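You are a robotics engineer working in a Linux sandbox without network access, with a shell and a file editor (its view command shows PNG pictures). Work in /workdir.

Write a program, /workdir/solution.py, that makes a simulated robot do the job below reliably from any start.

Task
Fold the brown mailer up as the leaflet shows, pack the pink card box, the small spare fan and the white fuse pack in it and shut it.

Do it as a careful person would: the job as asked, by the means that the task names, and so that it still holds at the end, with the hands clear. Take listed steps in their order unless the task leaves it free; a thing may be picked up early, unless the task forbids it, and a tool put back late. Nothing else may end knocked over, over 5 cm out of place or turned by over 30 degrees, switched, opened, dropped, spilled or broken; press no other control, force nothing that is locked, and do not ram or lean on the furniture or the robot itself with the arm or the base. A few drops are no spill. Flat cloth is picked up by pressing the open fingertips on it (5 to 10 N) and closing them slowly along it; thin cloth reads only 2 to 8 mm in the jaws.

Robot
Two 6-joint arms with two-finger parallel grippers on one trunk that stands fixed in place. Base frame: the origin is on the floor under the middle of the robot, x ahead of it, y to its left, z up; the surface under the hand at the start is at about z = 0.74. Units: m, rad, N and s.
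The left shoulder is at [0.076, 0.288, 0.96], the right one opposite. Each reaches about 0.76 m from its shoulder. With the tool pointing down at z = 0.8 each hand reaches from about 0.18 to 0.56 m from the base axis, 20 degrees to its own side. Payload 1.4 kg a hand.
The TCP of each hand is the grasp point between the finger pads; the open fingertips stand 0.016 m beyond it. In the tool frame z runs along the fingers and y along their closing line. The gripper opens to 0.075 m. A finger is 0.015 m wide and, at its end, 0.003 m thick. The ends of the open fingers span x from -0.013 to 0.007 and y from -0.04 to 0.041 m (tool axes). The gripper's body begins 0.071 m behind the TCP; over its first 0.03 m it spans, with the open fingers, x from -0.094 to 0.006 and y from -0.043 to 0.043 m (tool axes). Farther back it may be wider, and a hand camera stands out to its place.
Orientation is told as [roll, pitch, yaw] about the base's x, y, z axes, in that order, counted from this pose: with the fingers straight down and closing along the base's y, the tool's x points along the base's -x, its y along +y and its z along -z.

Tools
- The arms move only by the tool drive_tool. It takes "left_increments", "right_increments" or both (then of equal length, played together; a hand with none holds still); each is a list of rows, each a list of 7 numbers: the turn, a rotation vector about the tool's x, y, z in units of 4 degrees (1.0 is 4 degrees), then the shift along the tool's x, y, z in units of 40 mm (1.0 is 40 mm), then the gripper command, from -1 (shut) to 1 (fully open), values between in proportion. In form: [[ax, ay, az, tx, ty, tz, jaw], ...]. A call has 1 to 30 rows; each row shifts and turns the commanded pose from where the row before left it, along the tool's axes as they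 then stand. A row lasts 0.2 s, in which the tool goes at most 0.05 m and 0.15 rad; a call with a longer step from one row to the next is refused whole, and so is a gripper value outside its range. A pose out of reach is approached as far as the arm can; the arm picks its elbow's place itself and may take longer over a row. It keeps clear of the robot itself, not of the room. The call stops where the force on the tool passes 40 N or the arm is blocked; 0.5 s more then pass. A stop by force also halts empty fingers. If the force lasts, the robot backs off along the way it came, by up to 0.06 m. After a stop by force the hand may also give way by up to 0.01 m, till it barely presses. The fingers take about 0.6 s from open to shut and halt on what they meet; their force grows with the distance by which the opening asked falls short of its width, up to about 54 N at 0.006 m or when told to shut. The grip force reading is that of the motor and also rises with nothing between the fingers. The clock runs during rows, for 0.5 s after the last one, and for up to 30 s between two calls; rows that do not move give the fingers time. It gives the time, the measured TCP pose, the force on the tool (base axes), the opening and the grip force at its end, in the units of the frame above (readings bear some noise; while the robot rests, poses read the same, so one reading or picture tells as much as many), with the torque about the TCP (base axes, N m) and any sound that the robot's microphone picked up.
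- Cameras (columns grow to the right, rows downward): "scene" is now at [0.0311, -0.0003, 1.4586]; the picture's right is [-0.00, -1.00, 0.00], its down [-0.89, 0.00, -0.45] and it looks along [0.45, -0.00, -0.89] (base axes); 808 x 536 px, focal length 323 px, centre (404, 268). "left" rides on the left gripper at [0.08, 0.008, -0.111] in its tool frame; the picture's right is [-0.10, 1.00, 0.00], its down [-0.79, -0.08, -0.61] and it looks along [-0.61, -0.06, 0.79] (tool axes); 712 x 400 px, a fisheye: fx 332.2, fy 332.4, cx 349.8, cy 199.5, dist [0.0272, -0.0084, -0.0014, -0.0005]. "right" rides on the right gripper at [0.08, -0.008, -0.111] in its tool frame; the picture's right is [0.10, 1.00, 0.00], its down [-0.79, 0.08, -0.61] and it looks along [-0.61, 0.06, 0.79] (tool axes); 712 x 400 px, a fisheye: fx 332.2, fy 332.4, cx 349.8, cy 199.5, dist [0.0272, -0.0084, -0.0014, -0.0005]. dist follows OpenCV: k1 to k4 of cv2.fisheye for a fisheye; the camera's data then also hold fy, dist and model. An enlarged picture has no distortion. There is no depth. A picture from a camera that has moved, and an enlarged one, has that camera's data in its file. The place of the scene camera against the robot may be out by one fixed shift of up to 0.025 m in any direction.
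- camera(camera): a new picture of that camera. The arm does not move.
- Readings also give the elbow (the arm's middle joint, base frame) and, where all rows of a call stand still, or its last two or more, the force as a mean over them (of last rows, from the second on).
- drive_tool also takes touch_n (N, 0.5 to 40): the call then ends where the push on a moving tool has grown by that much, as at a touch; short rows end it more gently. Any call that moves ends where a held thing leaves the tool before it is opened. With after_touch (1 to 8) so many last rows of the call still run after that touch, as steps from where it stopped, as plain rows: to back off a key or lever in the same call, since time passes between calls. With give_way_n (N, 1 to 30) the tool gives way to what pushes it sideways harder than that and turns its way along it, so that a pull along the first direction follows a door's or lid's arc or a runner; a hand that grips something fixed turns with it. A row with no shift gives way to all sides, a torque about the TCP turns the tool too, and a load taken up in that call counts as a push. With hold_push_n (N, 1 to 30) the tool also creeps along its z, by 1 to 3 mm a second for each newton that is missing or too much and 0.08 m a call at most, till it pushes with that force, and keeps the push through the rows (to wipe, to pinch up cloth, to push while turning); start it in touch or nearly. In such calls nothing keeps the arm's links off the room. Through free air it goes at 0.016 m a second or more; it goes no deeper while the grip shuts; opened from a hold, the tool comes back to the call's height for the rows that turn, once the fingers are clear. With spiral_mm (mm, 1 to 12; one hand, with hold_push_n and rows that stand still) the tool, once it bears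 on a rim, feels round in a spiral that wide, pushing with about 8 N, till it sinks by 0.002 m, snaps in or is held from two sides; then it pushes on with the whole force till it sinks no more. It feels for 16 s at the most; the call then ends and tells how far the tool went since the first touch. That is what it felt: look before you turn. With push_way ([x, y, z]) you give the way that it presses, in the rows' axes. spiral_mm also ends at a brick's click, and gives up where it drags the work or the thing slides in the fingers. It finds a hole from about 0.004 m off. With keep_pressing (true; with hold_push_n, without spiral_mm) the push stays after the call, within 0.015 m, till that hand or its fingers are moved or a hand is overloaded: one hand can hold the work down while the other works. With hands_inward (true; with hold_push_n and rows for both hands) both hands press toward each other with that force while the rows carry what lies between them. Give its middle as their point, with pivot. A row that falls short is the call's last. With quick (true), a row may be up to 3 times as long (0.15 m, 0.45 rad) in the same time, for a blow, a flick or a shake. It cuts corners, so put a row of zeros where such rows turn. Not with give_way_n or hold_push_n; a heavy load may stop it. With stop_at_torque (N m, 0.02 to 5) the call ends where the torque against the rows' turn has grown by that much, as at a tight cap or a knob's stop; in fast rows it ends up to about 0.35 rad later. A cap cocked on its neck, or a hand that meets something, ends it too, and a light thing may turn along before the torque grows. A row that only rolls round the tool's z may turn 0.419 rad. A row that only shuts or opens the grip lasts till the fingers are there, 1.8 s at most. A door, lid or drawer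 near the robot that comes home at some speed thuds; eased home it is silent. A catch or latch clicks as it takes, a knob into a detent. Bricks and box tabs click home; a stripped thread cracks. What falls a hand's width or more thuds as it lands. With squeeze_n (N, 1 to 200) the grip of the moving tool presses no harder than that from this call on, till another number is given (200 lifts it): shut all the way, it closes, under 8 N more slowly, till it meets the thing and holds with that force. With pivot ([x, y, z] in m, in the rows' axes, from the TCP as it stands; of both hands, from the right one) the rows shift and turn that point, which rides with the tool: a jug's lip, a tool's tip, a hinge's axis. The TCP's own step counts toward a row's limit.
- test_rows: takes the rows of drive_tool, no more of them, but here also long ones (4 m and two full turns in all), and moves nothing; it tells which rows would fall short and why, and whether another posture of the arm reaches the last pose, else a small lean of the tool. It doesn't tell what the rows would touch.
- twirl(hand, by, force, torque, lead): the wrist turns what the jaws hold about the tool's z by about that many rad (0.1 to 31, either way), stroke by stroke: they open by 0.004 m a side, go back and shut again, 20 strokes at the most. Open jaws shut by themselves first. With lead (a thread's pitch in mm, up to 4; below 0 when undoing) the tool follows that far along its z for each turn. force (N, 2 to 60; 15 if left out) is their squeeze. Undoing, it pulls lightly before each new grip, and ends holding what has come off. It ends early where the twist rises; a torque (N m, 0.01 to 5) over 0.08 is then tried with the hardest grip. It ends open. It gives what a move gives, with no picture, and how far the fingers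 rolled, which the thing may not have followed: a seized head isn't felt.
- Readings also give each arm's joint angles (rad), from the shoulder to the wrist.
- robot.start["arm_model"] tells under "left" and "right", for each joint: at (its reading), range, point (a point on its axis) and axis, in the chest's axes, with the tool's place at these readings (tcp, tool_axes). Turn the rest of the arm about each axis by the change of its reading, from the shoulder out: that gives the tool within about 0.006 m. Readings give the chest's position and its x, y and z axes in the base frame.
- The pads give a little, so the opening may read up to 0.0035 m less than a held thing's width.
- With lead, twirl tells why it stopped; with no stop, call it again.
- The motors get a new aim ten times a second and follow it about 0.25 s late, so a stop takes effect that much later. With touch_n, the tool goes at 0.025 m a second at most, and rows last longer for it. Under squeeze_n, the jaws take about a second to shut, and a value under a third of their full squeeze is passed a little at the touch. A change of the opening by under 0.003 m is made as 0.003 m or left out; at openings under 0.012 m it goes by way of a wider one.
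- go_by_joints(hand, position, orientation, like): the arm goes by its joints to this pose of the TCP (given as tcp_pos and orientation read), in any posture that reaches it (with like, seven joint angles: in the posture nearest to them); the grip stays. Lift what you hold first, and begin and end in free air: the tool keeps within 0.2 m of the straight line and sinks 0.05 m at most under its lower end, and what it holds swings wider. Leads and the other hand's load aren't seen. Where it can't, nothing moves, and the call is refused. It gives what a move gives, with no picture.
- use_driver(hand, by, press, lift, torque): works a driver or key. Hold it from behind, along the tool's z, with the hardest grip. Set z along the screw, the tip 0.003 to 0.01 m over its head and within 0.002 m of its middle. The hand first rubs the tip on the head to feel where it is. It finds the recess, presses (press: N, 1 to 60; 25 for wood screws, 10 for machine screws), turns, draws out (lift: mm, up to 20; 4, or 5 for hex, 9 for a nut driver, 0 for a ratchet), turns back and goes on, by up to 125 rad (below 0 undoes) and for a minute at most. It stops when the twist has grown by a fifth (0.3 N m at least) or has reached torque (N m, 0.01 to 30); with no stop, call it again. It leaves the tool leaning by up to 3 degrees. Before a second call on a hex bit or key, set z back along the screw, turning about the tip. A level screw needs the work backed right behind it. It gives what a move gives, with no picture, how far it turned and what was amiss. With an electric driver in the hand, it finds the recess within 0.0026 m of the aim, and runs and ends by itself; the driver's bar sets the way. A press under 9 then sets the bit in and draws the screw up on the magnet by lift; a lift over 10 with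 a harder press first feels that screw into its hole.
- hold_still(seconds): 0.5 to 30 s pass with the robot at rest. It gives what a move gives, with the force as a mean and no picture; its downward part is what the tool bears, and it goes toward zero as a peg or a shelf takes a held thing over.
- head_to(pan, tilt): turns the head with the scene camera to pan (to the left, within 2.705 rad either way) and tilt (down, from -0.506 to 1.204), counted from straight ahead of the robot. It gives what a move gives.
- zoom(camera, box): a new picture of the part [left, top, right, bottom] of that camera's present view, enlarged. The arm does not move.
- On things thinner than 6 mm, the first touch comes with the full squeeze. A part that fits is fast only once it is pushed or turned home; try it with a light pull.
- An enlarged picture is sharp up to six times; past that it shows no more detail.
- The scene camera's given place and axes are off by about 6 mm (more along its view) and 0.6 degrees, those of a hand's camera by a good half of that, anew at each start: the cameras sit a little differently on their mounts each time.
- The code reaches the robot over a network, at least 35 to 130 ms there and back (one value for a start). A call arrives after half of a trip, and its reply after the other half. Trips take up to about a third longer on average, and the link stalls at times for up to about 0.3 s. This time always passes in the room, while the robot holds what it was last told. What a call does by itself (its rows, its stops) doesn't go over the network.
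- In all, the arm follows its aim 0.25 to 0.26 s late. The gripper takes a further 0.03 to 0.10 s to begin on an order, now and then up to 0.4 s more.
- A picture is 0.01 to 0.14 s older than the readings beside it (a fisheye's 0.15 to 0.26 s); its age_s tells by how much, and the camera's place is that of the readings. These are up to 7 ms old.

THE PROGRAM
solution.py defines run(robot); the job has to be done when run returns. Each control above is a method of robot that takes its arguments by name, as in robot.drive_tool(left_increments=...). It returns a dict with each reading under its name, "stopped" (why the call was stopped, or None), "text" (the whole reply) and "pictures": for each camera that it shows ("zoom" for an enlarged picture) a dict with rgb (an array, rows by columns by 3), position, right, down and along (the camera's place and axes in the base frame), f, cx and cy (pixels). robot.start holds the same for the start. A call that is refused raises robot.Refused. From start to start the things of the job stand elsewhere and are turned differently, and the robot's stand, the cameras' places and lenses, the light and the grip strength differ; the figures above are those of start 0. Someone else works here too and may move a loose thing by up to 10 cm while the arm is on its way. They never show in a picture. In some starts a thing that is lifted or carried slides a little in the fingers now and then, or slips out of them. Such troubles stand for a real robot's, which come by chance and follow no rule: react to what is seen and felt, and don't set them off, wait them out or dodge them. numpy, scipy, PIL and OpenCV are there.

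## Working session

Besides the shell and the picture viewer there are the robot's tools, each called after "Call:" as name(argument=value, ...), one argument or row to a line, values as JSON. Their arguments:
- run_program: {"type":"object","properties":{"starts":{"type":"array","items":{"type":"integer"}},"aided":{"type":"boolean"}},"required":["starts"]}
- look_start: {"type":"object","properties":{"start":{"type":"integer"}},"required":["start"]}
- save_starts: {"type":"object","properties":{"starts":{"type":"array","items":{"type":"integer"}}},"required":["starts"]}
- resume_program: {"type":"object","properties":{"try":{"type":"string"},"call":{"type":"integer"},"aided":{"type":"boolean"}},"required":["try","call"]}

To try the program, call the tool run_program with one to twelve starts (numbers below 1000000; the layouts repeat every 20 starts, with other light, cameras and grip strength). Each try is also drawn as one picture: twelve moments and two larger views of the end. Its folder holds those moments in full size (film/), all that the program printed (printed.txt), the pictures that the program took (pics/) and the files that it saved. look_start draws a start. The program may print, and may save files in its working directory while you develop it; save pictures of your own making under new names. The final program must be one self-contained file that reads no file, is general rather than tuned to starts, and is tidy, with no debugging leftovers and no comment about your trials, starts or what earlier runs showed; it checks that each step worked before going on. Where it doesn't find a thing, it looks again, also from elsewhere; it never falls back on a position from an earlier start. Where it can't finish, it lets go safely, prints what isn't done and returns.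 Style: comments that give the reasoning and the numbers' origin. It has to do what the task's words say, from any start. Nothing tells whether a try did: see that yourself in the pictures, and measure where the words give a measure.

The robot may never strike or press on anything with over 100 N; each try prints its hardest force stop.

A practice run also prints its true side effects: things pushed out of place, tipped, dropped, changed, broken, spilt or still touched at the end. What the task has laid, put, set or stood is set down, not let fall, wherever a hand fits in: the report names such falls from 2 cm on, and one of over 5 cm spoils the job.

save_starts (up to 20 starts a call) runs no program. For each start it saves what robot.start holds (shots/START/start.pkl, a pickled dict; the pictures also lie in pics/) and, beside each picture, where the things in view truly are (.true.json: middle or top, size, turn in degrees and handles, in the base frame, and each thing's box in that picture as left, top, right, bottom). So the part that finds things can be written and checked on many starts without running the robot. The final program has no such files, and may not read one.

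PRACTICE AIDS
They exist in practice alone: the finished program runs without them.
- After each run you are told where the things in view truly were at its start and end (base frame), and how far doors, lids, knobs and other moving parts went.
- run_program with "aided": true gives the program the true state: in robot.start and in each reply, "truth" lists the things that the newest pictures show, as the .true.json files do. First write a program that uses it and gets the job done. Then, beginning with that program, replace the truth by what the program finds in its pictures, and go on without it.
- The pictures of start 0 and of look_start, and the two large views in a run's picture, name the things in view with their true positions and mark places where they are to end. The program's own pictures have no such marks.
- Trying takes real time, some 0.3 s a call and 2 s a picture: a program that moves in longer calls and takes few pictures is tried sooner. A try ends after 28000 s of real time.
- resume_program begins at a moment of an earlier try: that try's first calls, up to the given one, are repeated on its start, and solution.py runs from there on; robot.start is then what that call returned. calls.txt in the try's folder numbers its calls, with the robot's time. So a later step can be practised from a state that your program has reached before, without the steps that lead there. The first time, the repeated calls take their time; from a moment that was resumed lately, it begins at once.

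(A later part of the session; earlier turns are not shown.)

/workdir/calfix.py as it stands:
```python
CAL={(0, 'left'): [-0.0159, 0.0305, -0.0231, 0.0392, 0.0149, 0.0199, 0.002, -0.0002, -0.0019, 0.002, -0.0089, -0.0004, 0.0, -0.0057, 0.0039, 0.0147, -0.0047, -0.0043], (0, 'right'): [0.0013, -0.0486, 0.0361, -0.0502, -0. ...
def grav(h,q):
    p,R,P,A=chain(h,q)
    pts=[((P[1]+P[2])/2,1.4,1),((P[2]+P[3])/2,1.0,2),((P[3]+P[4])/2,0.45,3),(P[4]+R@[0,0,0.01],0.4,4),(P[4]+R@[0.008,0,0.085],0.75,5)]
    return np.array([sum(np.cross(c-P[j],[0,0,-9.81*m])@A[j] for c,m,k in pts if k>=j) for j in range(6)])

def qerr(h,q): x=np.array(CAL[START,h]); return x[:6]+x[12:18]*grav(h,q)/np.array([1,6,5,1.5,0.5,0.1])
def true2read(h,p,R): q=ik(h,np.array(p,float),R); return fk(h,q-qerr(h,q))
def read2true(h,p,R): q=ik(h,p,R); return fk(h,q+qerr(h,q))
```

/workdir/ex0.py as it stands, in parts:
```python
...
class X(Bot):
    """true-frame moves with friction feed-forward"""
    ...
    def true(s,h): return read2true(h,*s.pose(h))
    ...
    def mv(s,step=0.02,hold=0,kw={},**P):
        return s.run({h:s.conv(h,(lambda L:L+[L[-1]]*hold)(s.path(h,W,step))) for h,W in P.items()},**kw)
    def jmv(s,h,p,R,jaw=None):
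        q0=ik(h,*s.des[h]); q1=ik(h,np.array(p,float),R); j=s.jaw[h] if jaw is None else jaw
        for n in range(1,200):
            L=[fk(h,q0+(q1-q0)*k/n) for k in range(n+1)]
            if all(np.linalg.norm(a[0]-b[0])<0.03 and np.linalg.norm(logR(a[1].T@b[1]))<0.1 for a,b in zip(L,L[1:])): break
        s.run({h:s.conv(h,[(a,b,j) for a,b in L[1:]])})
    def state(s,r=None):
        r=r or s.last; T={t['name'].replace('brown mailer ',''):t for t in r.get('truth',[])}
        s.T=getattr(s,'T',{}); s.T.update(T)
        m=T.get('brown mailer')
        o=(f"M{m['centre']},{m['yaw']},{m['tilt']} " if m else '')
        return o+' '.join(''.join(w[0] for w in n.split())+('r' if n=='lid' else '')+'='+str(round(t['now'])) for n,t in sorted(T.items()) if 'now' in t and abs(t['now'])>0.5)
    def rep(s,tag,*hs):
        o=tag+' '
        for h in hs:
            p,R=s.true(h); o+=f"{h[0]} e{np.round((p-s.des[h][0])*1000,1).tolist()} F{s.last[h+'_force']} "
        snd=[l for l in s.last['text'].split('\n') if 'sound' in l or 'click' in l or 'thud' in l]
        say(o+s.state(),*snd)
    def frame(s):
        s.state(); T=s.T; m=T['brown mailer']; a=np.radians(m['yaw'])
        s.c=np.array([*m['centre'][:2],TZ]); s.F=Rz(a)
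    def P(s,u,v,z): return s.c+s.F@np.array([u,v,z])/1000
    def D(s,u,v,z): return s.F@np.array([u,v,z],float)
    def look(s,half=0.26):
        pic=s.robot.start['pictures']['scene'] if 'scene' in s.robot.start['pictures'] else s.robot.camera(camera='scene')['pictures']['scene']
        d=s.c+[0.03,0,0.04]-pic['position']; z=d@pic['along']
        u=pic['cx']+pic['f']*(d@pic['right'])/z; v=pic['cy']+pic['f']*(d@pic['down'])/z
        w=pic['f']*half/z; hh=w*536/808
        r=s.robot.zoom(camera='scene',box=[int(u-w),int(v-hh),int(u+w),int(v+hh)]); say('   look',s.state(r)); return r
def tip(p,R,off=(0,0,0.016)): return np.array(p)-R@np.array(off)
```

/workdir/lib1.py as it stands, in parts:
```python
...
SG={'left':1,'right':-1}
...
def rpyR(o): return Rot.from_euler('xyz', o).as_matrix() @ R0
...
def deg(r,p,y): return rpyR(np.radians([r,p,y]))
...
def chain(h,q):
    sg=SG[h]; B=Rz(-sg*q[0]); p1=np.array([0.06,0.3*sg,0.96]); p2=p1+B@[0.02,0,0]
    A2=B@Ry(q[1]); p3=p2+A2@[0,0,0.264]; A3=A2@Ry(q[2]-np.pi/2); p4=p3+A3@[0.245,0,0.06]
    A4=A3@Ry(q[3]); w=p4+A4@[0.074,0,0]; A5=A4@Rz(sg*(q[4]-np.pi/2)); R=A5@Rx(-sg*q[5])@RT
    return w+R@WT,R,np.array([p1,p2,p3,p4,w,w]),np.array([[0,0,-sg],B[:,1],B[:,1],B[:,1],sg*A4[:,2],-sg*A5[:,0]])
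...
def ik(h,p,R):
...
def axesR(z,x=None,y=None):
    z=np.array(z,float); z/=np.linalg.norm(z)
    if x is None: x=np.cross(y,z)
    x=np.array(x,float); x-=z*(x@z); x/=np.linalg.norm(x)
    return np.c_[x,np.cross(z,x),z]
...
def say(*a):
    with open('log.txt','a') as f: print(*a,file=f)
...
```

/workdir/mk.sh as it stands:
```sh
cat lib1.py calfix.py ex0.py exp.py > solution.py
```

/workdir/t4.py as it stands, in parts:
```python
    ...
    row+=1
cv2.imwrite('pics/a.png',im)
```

```bash
cd /workdir; cat > last.sh <<'E'
# usage: sh last.sh [ncols] [scale]  -> prints log of newest run, montage of its pics in pics/a.png
d=$(ls -dt runs/*/ | head -1); echo $d; cat $d/log.txt
python3 - "$d" ${1:-3} ${2:-0.6} <<'P'
import sys,glob,cv2,numpy as np
f=[x for x in sorted(glob.glob(sys.argv[1]+'pics/*.png')) if '/000_' not in x][-16:]
n=int(sys.argv[2]); s=float(sys.argv[3]); W,H=int(808*s),int(536*s); ims=[]
for x in f:
    a=cv2.imread(x); k=W/a.shape[1]; a=cv2.resize(a,None,fx=k,fy=k,interpolation=cv2.INTER_AREA); o=np.zeros((H,W,3),'u1'); o[:min(H,a.shape[0]),:min(W,a.shape[1])]=a[:H,:W]
    cv2.putText(o,x.split('/')[-1][:-4],(3,14),0,0.5,(0,255,255)); ims.append(o)
if ims:
    while len(ims)%n: ims.append(ims[0]*0)
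    cv2.imwrite('pics/a.png',np.vstack([np.hstack(ims[i:i+n]) for i in range(0,len(ims),n)]))
P
E
sh last.sh 2
```

```text
runs/007_start0/
   look M[0.323, -0.016, 0.741],-94.0,0 
above l e[-0.7, 0.6, -1.5] F[-3.6, 3.7, 1.6] M[0.323, -0.016, 0.741],-94.0,0 
z10 l e[-2.6, 0.3, 0.4] F[0.9, 0.6, 0.8] M[0.323, -0.016, 0.741],-94.0,0 
z3 l e[-2.3, 0.6, 0.2] F[0.2, 0.1, 1.2] M[0.323, -0.016, 0.741],-94.0,0 
z-3 l e[-2.7, 0.2, 5.7] F[-0.3, 2.3, 4.3] M[0.323, -0.016, 0.741],-94.0,0 
z-9 l e[-3.0, 0.2, 11.0] F[-2.8, 4.4, 7.7] M[0.323, -0.016, 0.741],-94.0,0 
z-15 l e[-3.2, -0.0, 16.7] F[-1.3, 3.2, 9.7] M[0.323, -0.016, 0.741],-94.0,0 
u235 z8 r e[-1.6, 0.9, -1.2] F[0.4, -1.3, 2.0] M[0.323, -0.016, 0.741],-94.0,0 
u235 z0 r e[-2.1, 0.9, 1.3] F[0.2, -2.9, 5.4] M[0.323, -0.016, 0.741],-94.0,0 
u235 z-5 r e[-2.1, 0.6, 6.0] F[-0.7, -1.8, 10.0] M[0.323, -0.016, 0.741],-94.0,0 
u225 z-5 r e[-2.0, -8.2, 5.7] F[-1.8, -5.4, 12.6] M[0.323, -0.016, 0.741],-94.0,0 
u218 z-5 r e[-1.8, -13.8, 4.9] F[-0.1, -7.1, 14.0] M[0.323, -0.016, 0.741],-94.0,0 
u212 z-5 r e[-2.2, -18.6, 4.1] F[-1.3, -9.0, 14.0] M[0.323, -0.016, 0.741],-94.0,0 
u208 z0 r e[-4.4, -6.7, 1.2] F[1.1, -1.7, -0.4] M[0.323, -0.016, 0.741],-94.0,0 
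u208 z5 r e[-2.9, -3.8, -0.6] F[1.3, 0.4, -2.9] M[0.323, -0.016, 0.741],-94.0,0 
u208 z10 r e[-1.4, -2.8, -1.0] F[-0.6, -0.2, -2.2] M[0.323, -0.016, 0.741],-94.0,0 
u208 z16 r e[-0.5, -2.6, -1.4] F[0.0, -0.2, -2.3] M[0.323, -0.016, 0.741],-94.0,0 
u206 z24 r e[-0.0, -2.8, -1.3] F[-0.7, -0.2, -1.8] M[0.323, -0.016, 0.741],-94.0,0 
u195 z30 r e[-0.3, -3.9, -2.0] F[0.2, -1.2, -1.9] M[0.323, -0.016, 0.741],-94.0,0 
u180 z35 r e[-2.0, -0.4, -0.4] F[1.6, 0.1, -1.4] M[0.323, -0.016, 0.741],-94.0,0 
   look M[0.323, -0.016, 0.741],-94.0,0 
```

View /workdir/pics/a.png

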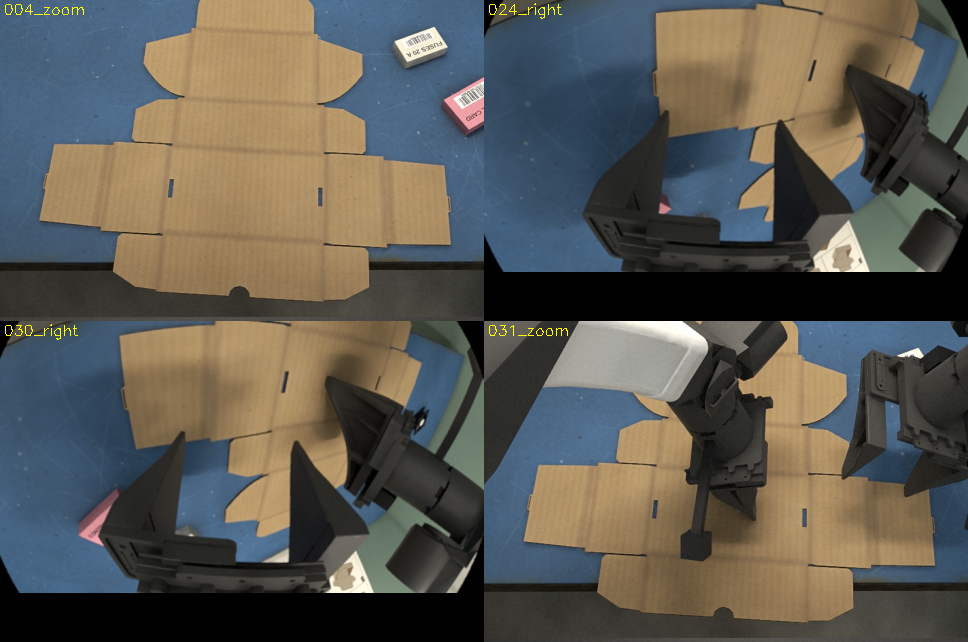

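```bash
cd /workdir; cat > exp.py <<'E'
START=0
def run(robot):
    b=X(robot); b.frame()
    for h,sg in SG.items(): b.jmv(h,[0.25,sg*0.42,0.95],deg(0,0,0))
    b.look(); b.frame()
    RL=axesR(b.D(0.35,0,-1),y=b.D(-1,0,0))
    b.mv(left=[(tip(b.P(30,0,60),RL),RL,-1)])
    b.mv(left=[(tip(b.P(30,0,-18),RL),RL)],step=0.01); b.rep('hold','left')
    for ang in (10,25,45):
        a=np.radians(ang); RR=axesR(b.D(-np.sin(a),0,-np.cos(a)),y=b.D(-1,0,0)); off=(0,-0.039,0.016)
        b.mv(right=[(tip(b.P(230,25,50),RR,off),RR,1)])
        for u,z in ((227,8),(227,1),(223,1),(219,1),(215,1),(211,1),(207,1),(207,4),(207,8),(207,12),(207,16),(206,24)):
            b.mv(right=[(tip(b.P(u,25,z),RR,off),RR)],step=0.005)
            p,R=b.true('right'); t=(p+R@off-b.c)@b.F*1000
            b.rep(f'a{ang} u{u} z{z} tip{np.round(t,1)}','right')
            if z in (8,24) and u<220: r=robot.camera(camera='right'); say(b.state(r))
        b.mv(right=[(tip(b.P(240,25,24),RR,off),RR,1)])
    b.look()
E
sed -i "s/o=(f\"M{m\['centre'\]},{m\['yaw'\]},{m\['tilt'\]} \" if m else '')/o=(f\"M{m['centre']},{m['yaw']},{m['tilt']} \" if m else ''); o,s.mo=('' if o==getattr(s,'mo','') else o),o/" ex0.py; sh mk.sh
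```

```text
(no output)
```

Call:
run_program(
  starts=[0],
  aided=true,
)

```text
start 0: the program ran to its end; ended at 56 s after 54 calls; force stops 0; side effects: spares box is still touched; picture: runs/008_start0/film.png
truly, at the start (base frame, m): brown mailer middle [0.323, -0.016, 0.741], turned -94.0 degrees; pink card box middle [0.43, -0.286, 0.748], turned 121.0 degrees; brown mailer inside top [0.327, -0.016, 0.743], turned -94.0 degrees; small spare fan middle [0.427, 0.31, 0.748], turned -158.0 degrees; white fuse pack middle [0.508, -0.228, 0.748], turned 112.0 degrees; brown mailer right inner wall middle [0.311, -0.204, 0.741], turned to -0.0 degrees (shut 90.0, open 0.0); brown mailer left outer wall middle [0.331, 0.104, 0.741], turned to -0.0 degrees (shut 90.0, open 0.0); brown mailer right wall top middle [0.313, -0.171, 0.741], turned to -0.0 degrees (shut 90.0, open 0.0); brown mailer left wall top middle [0.333, 0.138, 0.741], turned to -0.0 degrees (shut 90.0, open 0.0); brown mailer left front ear middle [0.249, 0.096, 0.741], turned to -0.0 degrees (shut 90.0, open 0.0); brown mailer left back ear middle [0.412, 0.086, 0.741], turned to 0.0 degrees (shut 90.0, open 0.0); brown mailer right outer wall middle [0.316, -0.136, 0.741], turned to -0.0 degrees (shut 90.0, open 0.0); brown mailer left inner wall middle [0.335, 0.172, 0.741], turned to -0.0 degrees (shut 90.0, open 0.0); brown mailer right back ear middle [0.398, -0.129, 0.741], turned to 0.0 degrees (shut 90.0, open 0.0); brown mailer front wall middle [0.241, -0.011, 0.741], turned to -0.0 degrees (shut 90.0, open 0.0); brown mailer back wall middle [0.406, -0.021, 0.741], turned to -0.0 degrees (shut 90.0, open 0.0)
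truly, at the end (base frame, m): brown mailer middle [0.323, -0.017, 0.741], turned -94.0 degrees; pink card box middle [0.43, -0.286, 0.748], turned 121.0 degrees; brown mailer inside top [0.327, -0.017, 0.743], turned -94.0 degrees; small spare fan middle [0.427, 0.31, 0.748], turned -158.0 degrees; white fuse pack middle [0.508, -0.228, 0.748], turned 112.0 degrees; brown mailer right inner wall middle [0.311, -0.205, 0.742], turned to 0.7 degrees (shut 90.0, open 0.0); brown mailer front wall middle [0.241, -0.011, 0.742], turned to 0.0 degrees (shut 90.0, open 0.0); brown mailer back wall middle [0.406, -0.022, 0.741], turned to 0.0 degrees (shut 90.0, open 0.0); brown mailer right wall top middle [0.313, -0.171, 0.742], turned to 0.6 degrees (shut 90.0, open 0.0); brown mailer right outer wall middle [0.316, -0.136, 0.741], turned to 0.0 degrees (shut 90.0, open 0.0); brown mailer right front ear middle [0.235, -0.119, 0.742], turned to 0.0 degrees (shut 90.0, open 0.0); brown mailer right back ear middle [0.398, -0.129, 0.741], turned to 0.0 degrees (shut 90.0, open 0.0); brown mailer left outer wall middle [0.331, 0.103, 0.742], turned to 0.0 degrees (shut 90.0, open 0.0); brown mailer left front ear middle [0.249, 0.096, 0.742], turned to 0.0 degrees (shut 90.0, open 0.0); brown mailer left back ear middle [0.412, 0.085, 0.742], turned to 0.0 degrees (shut 90.0, open 0.0); brown mailer lid middle [0.487, -0.027, 0.742], turned to -0.0 degrees (shut 90.0, open 0.0)
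truly, parts that move: brown mailer right inner wall turns from 90 (shut) to 0 (open) degrees: -0 at the start, -0 to 3.8 on the way, 0.7 at the end; brown mailer left outer wall turns from 90 (shut) to 0 (open) degrees: -0 at the start, -0 to -0 on the way, 0 at the end; brown mailer right wall top turns from 90 (shut) to 0 (open) degrees: -0 at the start, -0 to 4.3 on the way, 0.6 at the end; brown mailer left wall top turns from 90 (shut) to 0 (open) degrees: -0 at the start, -0 to -0 on the way, -0 at the end; brown mailer left front ear turns from 90 (shut) to 0 (open) degrees: -0 at the start, -0 to -0 on the way, 0 at the end; brown mailer left back ear turns from 90 (shut) to 0 (open) degrees: 0 at the start, 0 to 0 on the way, 0 at the end; brown mailer right outer wall turns from 90 (shut) to 0 (open) degrees: -0 at the start, -0 to 8 on the way, 0 at the end; brown mailer left inner wall turns from 90 (shut) to 0 (open) degrees: -0 at the start, -0 to -0 on the way, -0 at the end
```

```bash
cd /workdir; sh last.sh 4 0.45
```

```text
runs/008_start0/
   look 
hold l e[-3.1, 0.0, 19.5] F[-2.3, 6.0, 11.4] 
a10 u227 z8 tip[228.   23.1   7.1] r e[-2.0, -0.9, -0.8] F[-0.5, -0.2, 1.3] 
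a10 u227 z1 tip[227.6  23.9   1.2] r e[-1.1, -0.6, 0.3] F[1.0, 0.0, 4.4] 
a10 u223 z1 tip[223.9  22.7   1.2] r e[-2.0, -0.6, 0.1] F[-1.0, -1.1, 1.9] 
a10 u219 z1 tip[220.8  23.2   1.2] r e[-1.7, -1.5, -0.1] F[-2.3, -1.0, 0.7] 
a10 u215 z1 tip[217.4  22.9   1. ] r e[-2.1, -2.1, -0.2] F[-4.6, -1.1, 2.4] 
a10 u211 z1 tip[216.8  23.1   1.2] r e[-2.0, -5.4, -0.3] F[-4.1, -3.3, 2.1] 
a10 u207 z1 tip[216.6  23.2   1.2] r e[-2.1, -8.8, -0.8] F[-2.3, -4.3, 2.0] 
a10 u207 z4 tip[216.7  23.1   1.7] r e[-2.2, -8.9, -3.3] F[-0.5, -3.2, -1.3] 
a10 u207 z8 tip[216.3  23.1   8.6] r e[-2.4, -8.4, -0.6] F[0.6, -3.2, -2.5] riw=1 row=2 rwt=1
riw=1 row=2 rwt=1
a10 u207 z12 tip[216.1  23.   11.7] r e[-2.6, -8.2, -1.6] F[0.0, -3.3, -2.0] riw=1 row=3 rwt=2
a10 u207 z16 tip[216.1  23.1  15.4] r e[-2.5, -8.2, -1.7] F[-0.5, -1.7, -2.1] riw=2 row=4 rwt=2
a10 u206 z24 tip[214.7  23.3  23.8] r e[-2.3, -7.9, -1.3] F[-0.2, -3.1, -2.0] riw=3 row=6 rwt=4
riw=3 row=6 rwt=4
a25 u227 z8 tip[227.   24.2   6.9] r e[-0.4, -0.0, -1.1] F[1.1, -0.8, 1.8] riw=1 rwt=1
a25 u227 z1 tip[227.7  22.7   1.2] r e[-1.8, -0.6, 0.2] F[0.8, -1.6, 4.0] riw=1 rwt=1
a25 u223 z1 tip[226.8  22.7   1.5] r e[-1.9, -3.7, 0.5] F[1.6, -3.1, 4.1] riw=1 rwt=1
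a25 u219 z1 tip[226.8  22.8   1.5] r e[-1.9, -7.1, 0.1] F[2.8, -4.6, 5.0] riw=1 rwt=1
a25 u215 z1 tip[226.6  22.6   1.6] r e[-2.2, -10.8, -0.0] F[1.5, -4.8, 5.6] riw=1 rwt=1
a25 u211 z1 tip[226.3  22.8   1.4] r e[-2.1, -13.9, -0.9] F[-0.5, -5.7, 9.8] riw=1 rwt=1
a25 u207 z1 tip[225.9  22.9   1.5] r e[-2.2, -17.1, -1.2] F[2.3, -7.7, 6.9] riw=1 rwt=1
a25 u207 z4 tip[216.6  20.7   2.8] r e[-4.2, -8.3, -2.2] F[2.2, -1.5, -2.0] riw=1 rwt=1
a25 u207 z8 tip[216.2  21.3   5.8] r e[-3.8, -8.0, -3.2] F[-0.5, -2.6, -2.6] riw=1 row=1 rwt=1
riw=1 row=1 rwt=1
a25 u207 z12 tip[213.5  21.5  10.3] r e[-3.5, -5.4, -2.6] F[-1.7, -1.1, -0.4] riw=1 rwt=1
a25 u207 z16 tip[211.2  24.7  15.6] r e[-0.6, -3.6, -0.9] F[0.0, -0.1, -1.8] riw=1 rwt=1
a25 u206 z24 tip[209.8  24.4  23.2] r e[-0.8, -3.2, -1.3] F[0.1, -0.4, -2.0] riw=1 rwt=1
riw=1 rwt=1
a45 u227 z8 tip[227.1  22.9   8.2] r e[-2.0, 0.1, 0.2] F[-0.2, 0.0, 1.9] riw=1 rwt=1
a45 u227 z1 tip[227.   22.7   1.7] r e[-2.1, 0.2, 0.6] F[0.9, -2.4, 3.6] riw=1 rwt=1
a45 u223 z1 tip[223.9  22.1   2. ] r e[-2.6, -0.7, 0.9] F[-0.4, -0.6, 0.7] M[0.323, -0.017, 0.741],-94.0,0 riw=1 rwt=1
a45 u219 z1 tip[220.5  23.3   1.7] r e[-1.3, -1.3, 0.7] F[-1.0, -0.6, 0.6] riw=1 rwt=1
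a45 u215 z1 tip[218.2  24.5   1.9] r e[-0.0, -2.9, 0.7] F[2.9, -3.1, 0.5] riw=1 rwt=1
a45 u211 z1 tip[213.5  25.1   1.8] r e[0.3, -2.3, 0.7] F[2.8, -5.1, -0.1] riw=1 row=1 rwt=1
a45 u207 z1 tip[210.2  25.2   1.9] r e[0.2, -2.9, 0.8] F[1.7, -2.8, 0.5] riw=1 row=2 rwt=1
a45 u207 z4 tip[210.   24.1   4.5] r e[-0.8, -2.6, 0.3] F[2.3, -2.5, -2.1] riw=1 row=3 rwt=1
a45 u207 z8 tip[208.8  24.7   6.9] r e[-0.3, -1.5, -1.2] F[2.6, -1.9, -2.4] riw=2 row=4 rwt=2
riw=2 row=4 rwt=2
a45 u207 z12 tip[208.9  23.6  10.4] r e[-1.2, -1.5, -1.7] F[0.7, -0.5, -2.8] riw=2 row=5 rwt=2
a45 u207 z16 tip[208.9  23.1  14.4] r e[-1.7, -1.4, -1.7] F[0.3, -0.9, -1.9] riw=3 row=6 rwt=3
a45 u206 z24 tip[208.   23.4  21.4] r e[-1.3, -1.6, -2.8] F[-1.3, -0.9, -1.6] riw=4 row=8 rwt=4
riw=4 row=8 rwt=4
   look riw=1 rwt=1
```

View /workdir/pics/a.png

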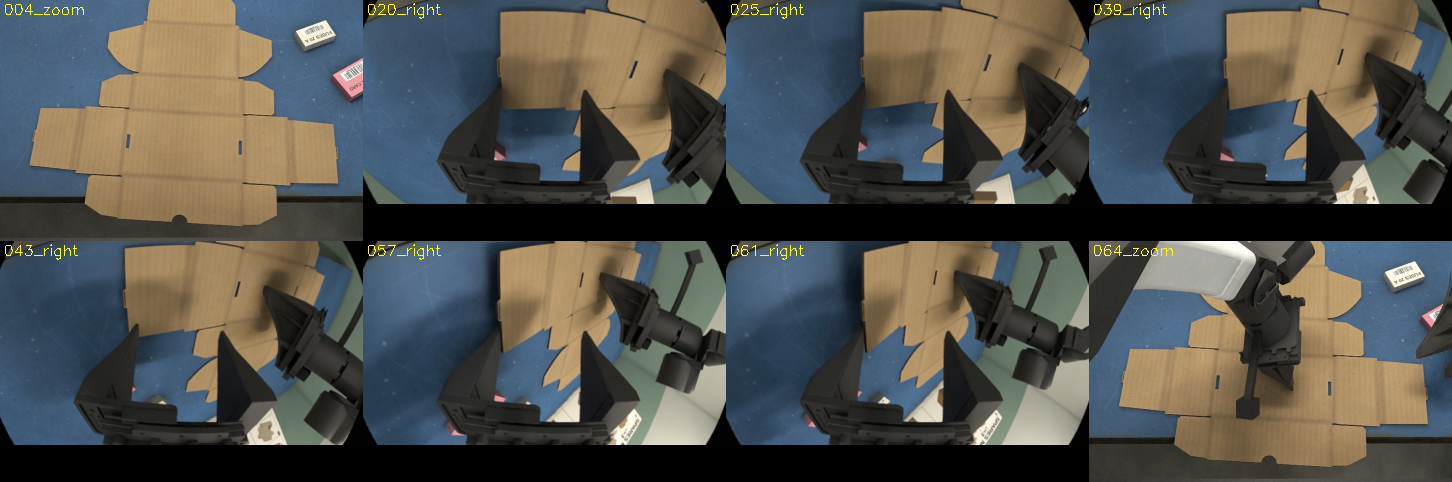

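```bash
cd /workdir
cat > exp.py <<'E'
START=7
def run(robot):
    b=X(robot); b.frame()
    for h,sg in SG.items(): b.jmv(h,[0.25,sg*0.42,0.95],deg(0,0,0))
    b.look(); b.frame()
    RL=axesR(b.D(0.7,0.2,-1),y=b.D(-1,0,0))
    b.mv(left=[(tip(b.P(-50,25,60),RL),RL,-1)])
    b.mv(left=[(tip(b.P(-50,25,-22),RL),RL)],step=0.01); b.rep('hold','left')
    a=np.radians(20); RR=axesR(b.D(0,np.sin(a),-np.cos(a)),x=b.D(1,0,0)); off=(0,0,0.016)
    def to(v,z,step=0.005,u=35): b.mv(right=[(tip(b.P(u,v,z),RR,off),RR,-1)],step=step)
    def rp(tag):
        p,R=b.true('right'); t=(p+R@off-b.c)@b.F*1000; b.rep(f'{tag} tip{np.round(t,1)}','right')
    to(-125,50,0.03)
    for v,z in ((-124,8),(-124,2),(-118,1.5),(-110,1.5),(-110,8),(-107,18),(-100,28),(-90,35)):
        to(v,z); rp(f'{v},{z}')
    robot.camera(camera='right')
    for v,z in ((-75,35),(-57,35),(-40,35),(-25,30),(-15,20)):
        to(v,z); rp(f'push {v}')
        if v==-25: b.look()
        to(-100,35,0.01); rp('released')
    for i in range(3):
        b.last=robot.hold_still(seconds=10); rp('wait')
    b.look()
E
sh mk.sh
```

```text
(no output)
```

Call:
run_program(
  starts=[7],
  aided=true,
)

```text
start 7: the program ran to its end; ended at 81 s after 30 calls; force stops 0; side effects: spares box is still touched; picture: runs/009_start7/film.png
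truly, at the start (base frame, m): brown mailer middle [0.471, -0.017, 0.741], turned -84.0 degrees; pink card box middle [0.396, -0.326, 0.748], turned 34.0 degrees; brown mailer inside top [0.475, -0.017, 0.743], turned -84.0 degrees; small spare fan middle [0.555, 0.193, 0.748], turned 56.0 degrees; white fuse pack middle [0.508, -0.331, 0.748], turned 91.0 degrees; brown mailer right front ear middle [0.401, -0.132, 0.741], turned to -0.0 degrees (shut 90.0, open 0.0); brown mailer right inner wall middle [0.49, -0.205, 0.741], turned to -0.0 degrees (shut 90.0, open 0.0); brown mailer right wall top middle [0.487, -0.171, 0.741], turned to -0.0 degrees (shut 90.0, open 0.0); brown mailer right outer wall middle [0.483, -0.136, 0.741], turned to -0.0 degrees (shut 90.0, open 0.0); brown mailer front wall middle [0.389, -0.026, 0.741], turned to 0.0 degrees (shut 90.0, open 0.0); brown mailer right back ear middle [0.563, -0.116, 0.741], turned to 0.0 degrees (shut 90.0, open 0.0); brown mailer left inner wall middle [0.451, 0.171, 0.741], turned to -0.0 degrees (shut 90.0, open 0.0); brown mailer left front ear middle [0.379, 0.082, 0.741], turned to -0.0 degrees (shut 90.0, open 0.0); brown mailer back wall middle [0.554, -0.008, 0.741], turned to -0.0 degrees (shut 90.0, open 0.0); brown mailer left wall top middle [0.455, 0.137, 0.741], turned to -0.0 degrees (shut 90.0, open 0.0); brown mailer right lid wing middle [0.645, -0.1, 0.741], turned to 0.0 degrees (shut 90.0, open 0.0)
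truly, at the end (base frame, m): brown mailer middle [0.472, -0.019, 0.741], turned -84.0 degrees; pink card box middle [0.396, -0.326, 0.748], turned 34.0 degrees; brown mailer inside top [0.476, -0.019, 0.743], turned -84.0 degrees; small spare fan middle [0.555, 0.193, 0.748], turned 56.0 degrees; white fuse pack middle [0.508, -0.331, 0.748], turned 91.0 degrees; brown mailer front wall middle [0.39, -0.027, 0.742], turned to 0.0 degrees (shut 90.0, open 0.0); brown mailer left outer wall middle [0.46, 0.1, 0.742], turned to 0.0 degrees (shut 90.0, open 0.0); brown mailer left back ear middle [0.542, 0.096, 0.742], turned to 0.0 degrees (shut 90.0, open 0.0); brown mailer back wall middle [0.555, -0.011, 0.741], turned to 0.0 degrees (shut 90.0, open 0.0); brown mailer right front ear middle [0.402, -0.134, 0.742], turned to -0.0 degrees (shut 90.0, open 0.0); brown mailer left wall top middle [0.456, 0.135, 0.742], turned to -0.0 degrees (shut 90.0, open 0.0); brown mailer left front ear middle [0.38, 0.08, 0.742], turned to 0.0 degrees (shut 90.0, open 0.0); brown mailer left inner wall middle [0.453, 0.169, 0.742], turned to -0.0 degrees (shut 90.0, open 0.0); brown mailer right outer wall middle [0.484, -0.138, 0.742], turned to 0.0 degrees (shut 90.0, open 0.0); brown mailer left lid wing middle [0.625, 0.097, 0.741], turned to 0.0 degrees (shut 90.0, open 0.0); brown mailer lid middle [0.636, -0.002, 0.742], turned to -0.0 degrees (shut 90.0, open 0.0)
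truly, parts that move: brown mailer right front ear turns from 90 (shut) to 0 (open) degrees: -0 at the start, -0 to -0 on the way, -0 at the end; brown mailer right inner wall turns from 90 (shut) to 0 (open) degrees: -0 at the start, -0 to -0 on the way, -0 at the end; brown mailer right wall top turns from 90 (shut) to 0 (open) degrees: -0 at the start, -0 to -0 on the way, -0 at the end; brown mailer right outer wall turns from 90 (shut) to 0 (open) degrees: -0 at the start, -0 to -0 on the way, 0 at the end; brown mailer front wall turns from 90 (shut) to 0 (open) degrees: 0 at the start, 0 to 0 on the way, 0 at the end; brown mailer right back ear turns from 90 (shut) to 0 (open) degrees: 0 at the start, 0 to 0 on the way, 0 at the end; brown mailer left inner wall turns from 90 (shut) to 0 (open) degrees: -0 at the start, -0 to -0 on the way, -0 at the end; brown mailer left front ear turns from 90 (shut) to 0 (open) degrees: -0 at the start, -0 to -0 on the way, 0 at the end
```

```bash
cd /workdir; sh last.sh 2 0.6
```

```text
runs/009_start7/
   look 
hold l e[-2.8, -1.3, 22.4] F[-7.2, 6.7, 12.2] 
-124,8 tip[  37.4 -125.7    5.7] r e[-1.4, -2.4, -2.3] F[-0.2, 0.0, 0.9] 
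-124,2 tip[  37.1 -125.5    2. ] r e[-1.3, -2.1, -0.0] F[-0.6, 0.6, 3.7] 
-118,1.5 tip[  37.  -122.1    1.7] r e[-3.7, -2.1, 0.2] F[-4.2, -3.2, 3.6] 
-110,1.5 tip[  37.  -121.4    1.7] r e[-10.6, -2.9, 0.4] F[-7.9, -2.6, 6.4] 
-110,8 tip[  35.9 -111.6    5.5] r e[-1.3, -1.0, -2.4] F[-0.2, -0.2, -2.8] 
-107,18 tip[  34.2 -107.8   14.5] r e[-0.8, 0.7, -3.4] F[-0.4, 0.0, -1.3] M[0.471, -0.018, 0.741],-84.0,0 
-100,28 tip[  34.4 -100.    25.5] r e[0.0, 0.7, -2.5] F[-0.8, -0.5, -2.6] 
-90,35 tip[ 35.  -89.3  33.8] r e[0.7, 0.1, -1.2] F[-0.5, -0.7, -0.6] 
push -75 tip[ 35.3 -74.8  34.3] r e[0.2, -0.3, -0.7] F[-2.3, -1.4, 1.6] 
released tip[  37.3 -100.8   33.1] r e[-0.5, -2.3, -1.9] F[1.9, 1.9, -1.1] 
push -57 tip[ 36.6 -56.2  33.3] r e[1.0, -1.4, -1.7] F[-2.6, -2.0, 1.4] 
released tip[  38.6 -100.9   32. ] r e[-0.4, -3.5, -3.0] F[3.5, 1.2, -1.3] 
push -40 tip[ 35.4 -39.7  33.3] r e[0.3, -0.3, -1.7] F[-5.5, -3.6, 1.0] 
released tip[  37.6 -101.2   32.2] r e[-0.8, -2.6, -2.8] F[2.7, 3.2, -2.2] 
push -25 tip[ 34.8 -24.3  28.8] r e[0.6, 0.3, -1.2] F[-2.7, -2.3, 0.3] 
   look 
released tip[  37.1 -100.1   32.1] r e[0.1, -2.0, -2.9] F[2.9, 2.9, -1.2] M[0.472, -0.018, 0.741],-84.0,0 
push -15 tip[ 35.  -14.8  18.8] r e[0.1, 0.1, -1.2] F[-3.1, -2.6, 1.5] 
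released tip[  36.1 -100.3   32.4] r e[-0.1, -1.2, -2.6] F[1.9, 2.2, -1.2] 
wait tip[  36.1 -100.7   32.5] r e[-0.5, -1.2, -2.5] F[2.2, 1.1, -1.3] M[0.472, -0.019, 0.741],-84.0,0 
wait tip[  36.  -100.8   32.5] r e[-0.6, -1.1, -2.5] F[2.3, 1.7, -1.4] 
wait tip[  35.8 -101.1   32.7] r e[-1.0, -0.9, -2.3] F[1.0, 1.9, -1.1] 
   look 
```

View /workdir/pics/a.png

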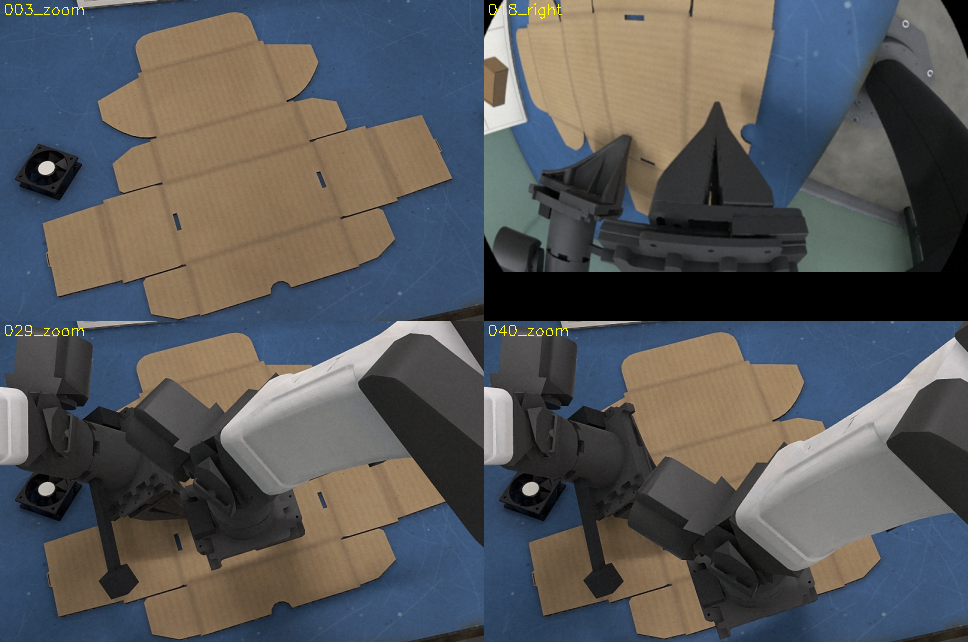

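```bash
cd /workdir; python3 - <<'E'
s=open('exp.py').read()
s=s.replace("np.radians(20)","np.radians(4)")
s=s.replace("((-124,8),(-124,2),(-118,1.5),(-110,1.5),(-110,8),(-107,18),(-100,28),(-90,35))","((-122,8),(-122,1),(-116,1),(-109,1),(-109,2),(-109,3),(-109,4),(-109,6),(-108,10),(-106,18),(-99,28),(-88,35))").replace("to(v,z); rp(f'{v},{z}')","to(v,z,0.002); rp(f'{v},{z}')")
open('exp.py','w').write(s)
E
sh mk.sh
```

```text
(no output)
```

Call:
run_program(
  starts=[7],
  aided=true,
)

```text
start 7: the program ran to its end; ended at 90 s after 34 calls; force stops 0; side effects: spares box is still touched; picture: runs/010_start7/film.png
truly, at the start (base frame, m): brown mailer middle [0.471, -0.017, 0.741], turned -84.0 degrees; pink card box middle [0.396, -0.326, 0.748], turned 34.0 degrees; brown mailer inside top [0.475, -0.017, 0.743], turned -84.0 degrees; small spare fan middle [0.555, 0.193, 0.748], turned 56.0 degrees; white fuse pack middle [0.508, -0.331, 0.748], turned 91.0 degrees; brown mailer right front ear middle [0.401, -0.132, 0.741], turned to -0.0 degrees (shut 90.0, open 0.0); brown mailer right inner wall middle [0.49, -0.205, 0.741], turned to -0.0 degrees (shut 90.0, open 0.0); brown mailer right wall top middle [0.487, -0.171, 0.741], turned to -0.0 degrees (shut 90.0, open 0.0); brown mailer right outer wall middle [0.483, -0.136, 0.741], turned to -0.0 degrees (shut 90.0, open 0.0); brown mailer front wall middle [0.389, -0.026, 0.741], turned to 0.0 degrees (shut 90.0, open 0.0); brown mailer right back ear middle [0.563, -0.116, 0.741], turned to 0.0 degrees (shut 90.0, open 0.0); brown mailer left inner wall middle [0.451, 0.171, 0.741], turned to -0.0 degrees (shut 90.0, open 0.0); brown mailer left front ear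 middle [0.379, 0.082, 0.741], turned to -0.0 degrees (shut 90.0, open 0.0); brown mailer back wall middle [0.554, -0.008, 0.741], turned to -0.0 degrees (shut 90.0, open 0.0); brown mailer left wall top middle [0.455, 0.137, 0.741], turned to -0.0 degrees (shut 90.0, open 0.0); brown mailer right lid wing middle [0.645, -0.1, 0.741], turned to 0.0 degrees (shut 90.0, open 0.0)
truly, at the end (base frame, m): brown mailer middle [0.473, -0.02, 0.741], turned -84.0 degrees; pink card box middle [0.396, -0.326, 0.748], turned 34.0 degrees; brown mailer inside top [0.477, -0.019, 0.743], turned -84.0 degrees; small spare fan middle [0.555, 0.193, 0.748], turned 56.0 degrees; white fuse pack middle [0.508, -0.331, 0.748], turned 91.0 degrees; brown mailer front wall middle [0.391, -0.029, 0.742], turned to 1.2 degrees (shut 90.0, open 0.0); brown mailer left outer wall middle [0.46, 0.1, 0.742], turned to 0.0 degrees (shut 90.0, open 0.0); brown mailer left back ear middle [0.543, 0.096, 0.742], turned to 0.0 degrees (shut 90.0, open 0.0); brown mailer back wall middle [0.556, -0.011, 0.741], turned to 0.0 degrees (shut 90.0, open 0.0); brown mailer right front ear middle [0.403, -0.135, 0.742], turned to -0.0 degrees (shut 90.0, open 0.0); brown mailer left wall top middle [0.456, 0.134, 0.742], turned to -0.0 degrees (shut 90.0, open 0.0); brown mailer left front ear middle [0.38, 0.079, 0.742], turned to 0.0 degrees (shut 90.0, open 0.0); brown mailer left inner wall middle [0.453, 0.168, 0.742], turned to -0.0 degrees (shut 90.0, open 0.0); brown mailer right outer wall middle [0.486, -0.139, 0.741], turned to 0.0 degrees (shut 90.0, open 0.0); brown mailer left lid wing middle [0.626, 0.097, 0.741], turned to 0.0 degrees (shut 90.0, open 0.0); brown mailer lid middle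 [0.636, -0.002, 0.742], turned to -0.0 degrees (shut 90.0, open 0.0)
truly, parts that move: brown mailer right front ear turns from 90 (shut) to 0 (open) degrees: -0 at the start, -0 to -0 on the way, -0 at the end; brown mailer right inner wall turns from 90 (shut) to 0 (open) degrees: -0 at the start, -0 to -0 on the way, -0 at the end; brown mailer right wall top turns from 90 (shut) to 0 (open) degrees: -0 at the start, -0 to -0 on the way, -0 at the end; brown mailer right outer wall turns from 90 (shut) to 0 (open) degrees: -0 at the start, -0 to -0 on the way, 0 at the end; brown mailer front wall turns from 90 (shut) to 0 (open) degrees: 0 at the start, 0 to 1.3 on the way, 1.2 at the end; brown mailer right back ear turns from 90 (shut) to 0 (open) degrees: 0 at the start, 0 to 0 on the way, 0 at the end; brown mailer left inner wall turns from 90 (shut) to 0 (open) degrees: -0 at the start, -0 to -0 on the way, -0 at the end; brown mailer left front ear turns from 90 (shut) to 0 (open) degrees: -0 at the start, -0 to -0 on the way, 0 at the end
```

```bash
cd /workdir; sh last.sh 2 0.6
```

```text
runs/010_start7/
   look 
hold l e[-2.8, -1.3, 22.4] F[-7.2, 6.7, 12.2] 
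-122,8 tip[  37.2 -122.5    7.3] r e[-0.3, -2.2, -0.7] F[-0.8, -0.2, 3.7] 
-122,1 tip[  37.2 -122.6    1.2] r e[-0.4, -2.2, 0.2] F[-0.2, 1.4, 2.8] 
-116,1 tip[  38.2 -117.     1.2] r e[-0.7, -3.1, 0.2] F[-2.6, -3.1, 1.1] M[0.471, -0.018, 0.741],-84.0,0 
-109,1 tip[  37.7 -114.8    1.2] r e[-5.3, -3.0, 0.2] F[-4.6, -2.1, 1.2] 
-109,2 tip[  37.6 -114.9    1.6] r e[-5.4, -2.8, -0.4] F[-4.8, -4.2, 1.2] 
-109,3 tip[  37.7 -114.6    1.6] r e[-5.0, -3.0, -1.4] F[-1.9, -0.4, -0.2] 
-109,4 tip[  38.  -114.     2.7] r e[-4.4, -3.2, -1.3] F[1.1, 1.6, -1.7] M[0.472, -0.018, 0.741],-84.0,0 
-109,6 tip[  38.  -114.1    2.8] r e[-4.4, -3.3, -3.2] F[-1.1, 0.4, -0.9] fw=1
-108,10 tip[  37.5 -111.1    9.5] r e[-2.6, -2.6, -0.5] F[-1.2, -0.7, -1.8] fw=1
-106,18 tip[  34.8 -105.3   17.3] r e[0.7, 0.3, -0.7] F[-0.8, -0.1, -1.7] fw=1
-99,28 tip[ 34.7 -98.3  27.3] r e[0.7, 0.3, -0.7] F[0.0, 0.2, -1.3] fw=1
-88,35 tip[ 35.8 -87.5  34.5] r e[0.6, -0.8, -0.5] F[-4.3, -3.2, 1.5] fw=1
push -75 tip[ 34.8 -73.9  34.4] r e[1.0, 0.2, -0.6] F[-3.0, -1.8, 0.3] fw=1
released tip[  36.  -100.4   34.3] r e[-0.2, -1.0, -0.7] F[4.9, 3.8, -1.8] fw=1
push -57 tip[ 36.  -57.1  34.7] r e[-0.1, -1.0, -0.3] F[-3.1, -3.4, 0.4] fw=1
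released tip[  36.1 -100.8   33.3] r e[-0.5, -1.2, -1.7] F[4.2, 3.5, -2.1] fw=1
push -40 tip[ 35.8 -39.8  35.5] r e[0.2, -0.8, 0.5] F[-4.9, -3.2, 0.3] fw=1
released tip[  35.3 -101.8   33.5] r e[-1.6, -0.4, -1.5] F[1.7, -0.1, -0.7] M[0.472, -0.019, 0.741],-84.0,0 fw=1
push -25 tip[ 36.3 -24.3  31.1] r e[0.8, -1.1, 1.1] F[-5.3, -4.0, 0.3] fw=1
   look fw=1
released tip[  36.3 -101.7   33.4] r e[-1.4, -1.5, -1.6] F[2.3, 1.4, -1.0] fw=1
push -15 tip[ 36.9 -15.4  20.9] r e[-0.3, -1.9, 0.9] F[-4.5, -2.4, 1.1] fw=1
released tip[  37.  -102.4   34.5] r e[-2.0, -2.2, -0.5] F[3.7, 3.5, -0.9] fw=1
wait tip[  36.8 -102.9   34.6] r e[-2.5, -2.0, -0.4] F[2.5, 2.2, -0.9] M[0.473, -0.019, 0.741],-84.0,0 fw=1
wait tip[  36.8 -103.1   34.7] r e[-2.7, -2.0, -0.3] F[2.0, 1.2, 0.2] fw=1
wait tip[  36.7 -103.1   35. ] r e[-2.9, -1.9, 0.0] F[1.3, 2.0, -0.2] M[0.473, -0.02, 0.741],-84.0,0 fw=1
   look fw=1
```

View /workdir/pics/a.png

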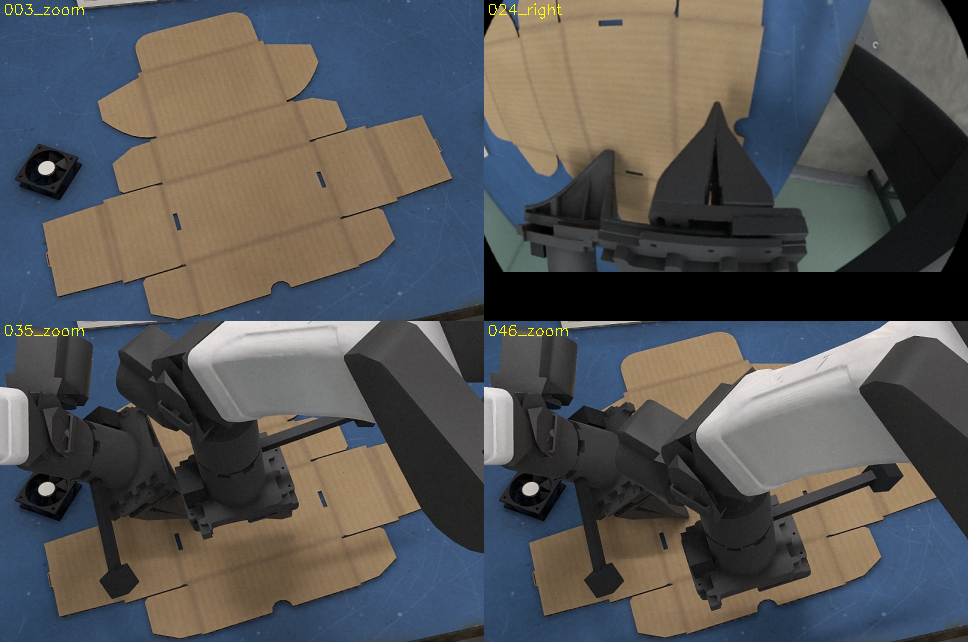

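```bash
cd /workdir; cat > t8.py <<'E'
from lib1 import *
for st in (0,7):
  cal,log,start=pickle.load(open(f'runs/006_start{st}/log.pkl','rb'))
  for h in SG:
    E=[];T=[]
    for c,r in log:
        q=ik(h,np.array(r[h+'_tcp_pos']),rpyR(r[h+'_orientation'])); p,R,P,A=chain(h,q)
        J=np.vstack([np.cross(A,p-P).T,A.T]); T.append(J.T@np.r_[r[h+'_force'],r[h+'_ft_torque']]); E.append(ik(h,*c[h])-q)
    E=np.array(E);T=np.array(T); mv=np.r_[False,np.abs(np.diff(E,axis=0)).max(1)>2e-3]
    o=[np.polyfit(E[mv,j],T[mv,j],1) for j in range(6)]
    print(st,h,np.round([a[0] for a in o],1),np.round([a[1] for a in o],2),np.round([np.std(T[mv,j]-np.polyval(o[j],E[mv,j])) for j in range(6)],2))
E
python3 t8.py
```

```text
0 left [  2.3   1.9 -55.1  19.6  -4.4  -2.5] [ 0.03  0.1   0.15  0.11 -0.   -0.  ] [0.23 0.34 0.55 0.53 0.1  0.08]
0 right [-22.4   7.1 -58.3  11.7  -2.6  -0.8] [-0.02 -0.01  0.02  0.04 -0.01 -0.01] [0.26 0.25 0.52 0.5  0.11 0.07]
7 left [-32.2   6.4 -52.9  31.4   2.1  -3.4] [ 0.    0.05 -0.36 -0.16 -0.02 -0.01] [0.29 0.39 0.55 0.53 0.11 0.09]
7 right [ -8.7   5.4 -50.3  28.6  -1.6  -2.5] [-0.09  0.16 -0.18  0.05  0.01  0.02] [0.34 0.41 0.66 0.54 0.13 0.11]
```

```bash
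cd /workdir; cat > t8.py <<'E'
from lib1 import *
for st in (0,7):
  cal,log,start=pickle.load(open(f'runs/006_start{st}/log.pkl','rb'))
  for h in SG:
    for mode in (0,1):
      X=[];Y=[];pe=0
      for c,r in log:
        q=ik(h,np.array(r[h+'_tcp_pos']),rpyR(r[h+'_orientation'])); p,R,P,A=chain(h,q)
        J=np.vstack([np.cross(A,p-P).T,A.T]); e=ik(h,*c[h])-q
        if np.abs(e-pe).max()>2e-3:
            Ji=np.linalg.inv(J.T) if mode==0 else np.linalg.pinv(J[:3].T)
            X.append(np.c_[Ji[:3]*e,np.eye(3)]); Y.append(r[h+'_force'])
        pe=e
      X=np.vstack(X);Y=np.ravel(Y); k=np.linalg.lstsq(X,Y,rcond=None)[0]
      print(st,h,mode,np.round(k,1),round(np.std(Y-X@k),2),round(np.std(Y),2))
E
python3 t8.py
```

```text
0 left 0 [ -8.  -25.7 -16.8   1.9  -6.1  -3.3  -0.3   0.1  -0.1] 1.01 1.59
0 left 1 [ -8.3 -17.5 -86.8 -19.3   5.3   9.9  -0.3   0.3  -0.1] 1.17 1.59
0 right 0 [-15.5 -27.4 -22.7   3.4  10.4  -0.2   0.2  -0.1  -0.1] 0.89 1.43
0 right 1 [-26.7 -15.1 -85.3  -4.5  -0.8   2.9   0.1  -0.2  -0. ] 1.04 1.43
7 left 0 [-25.1 -21.8  -6.2  -3.4 -25.5   6.    0.5  -0.2   0.1] 1.13 1.72
7 left 1 [-21.8 -21.1 -84.2   5.3   5.8 -29.6   0.9  -0.6  -0. ] 1.18 1.72
7 right 0 [-24.7 -29.1  -6.   -6.8   7.3  -0.9   0.3   0.1  -0.1] 1.12 1.76
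7 right 1 [-11.3 -23.2 -61.8  14.1  30.6 -15.4   0.5   0.   -0.3] 1.38 1.76
```

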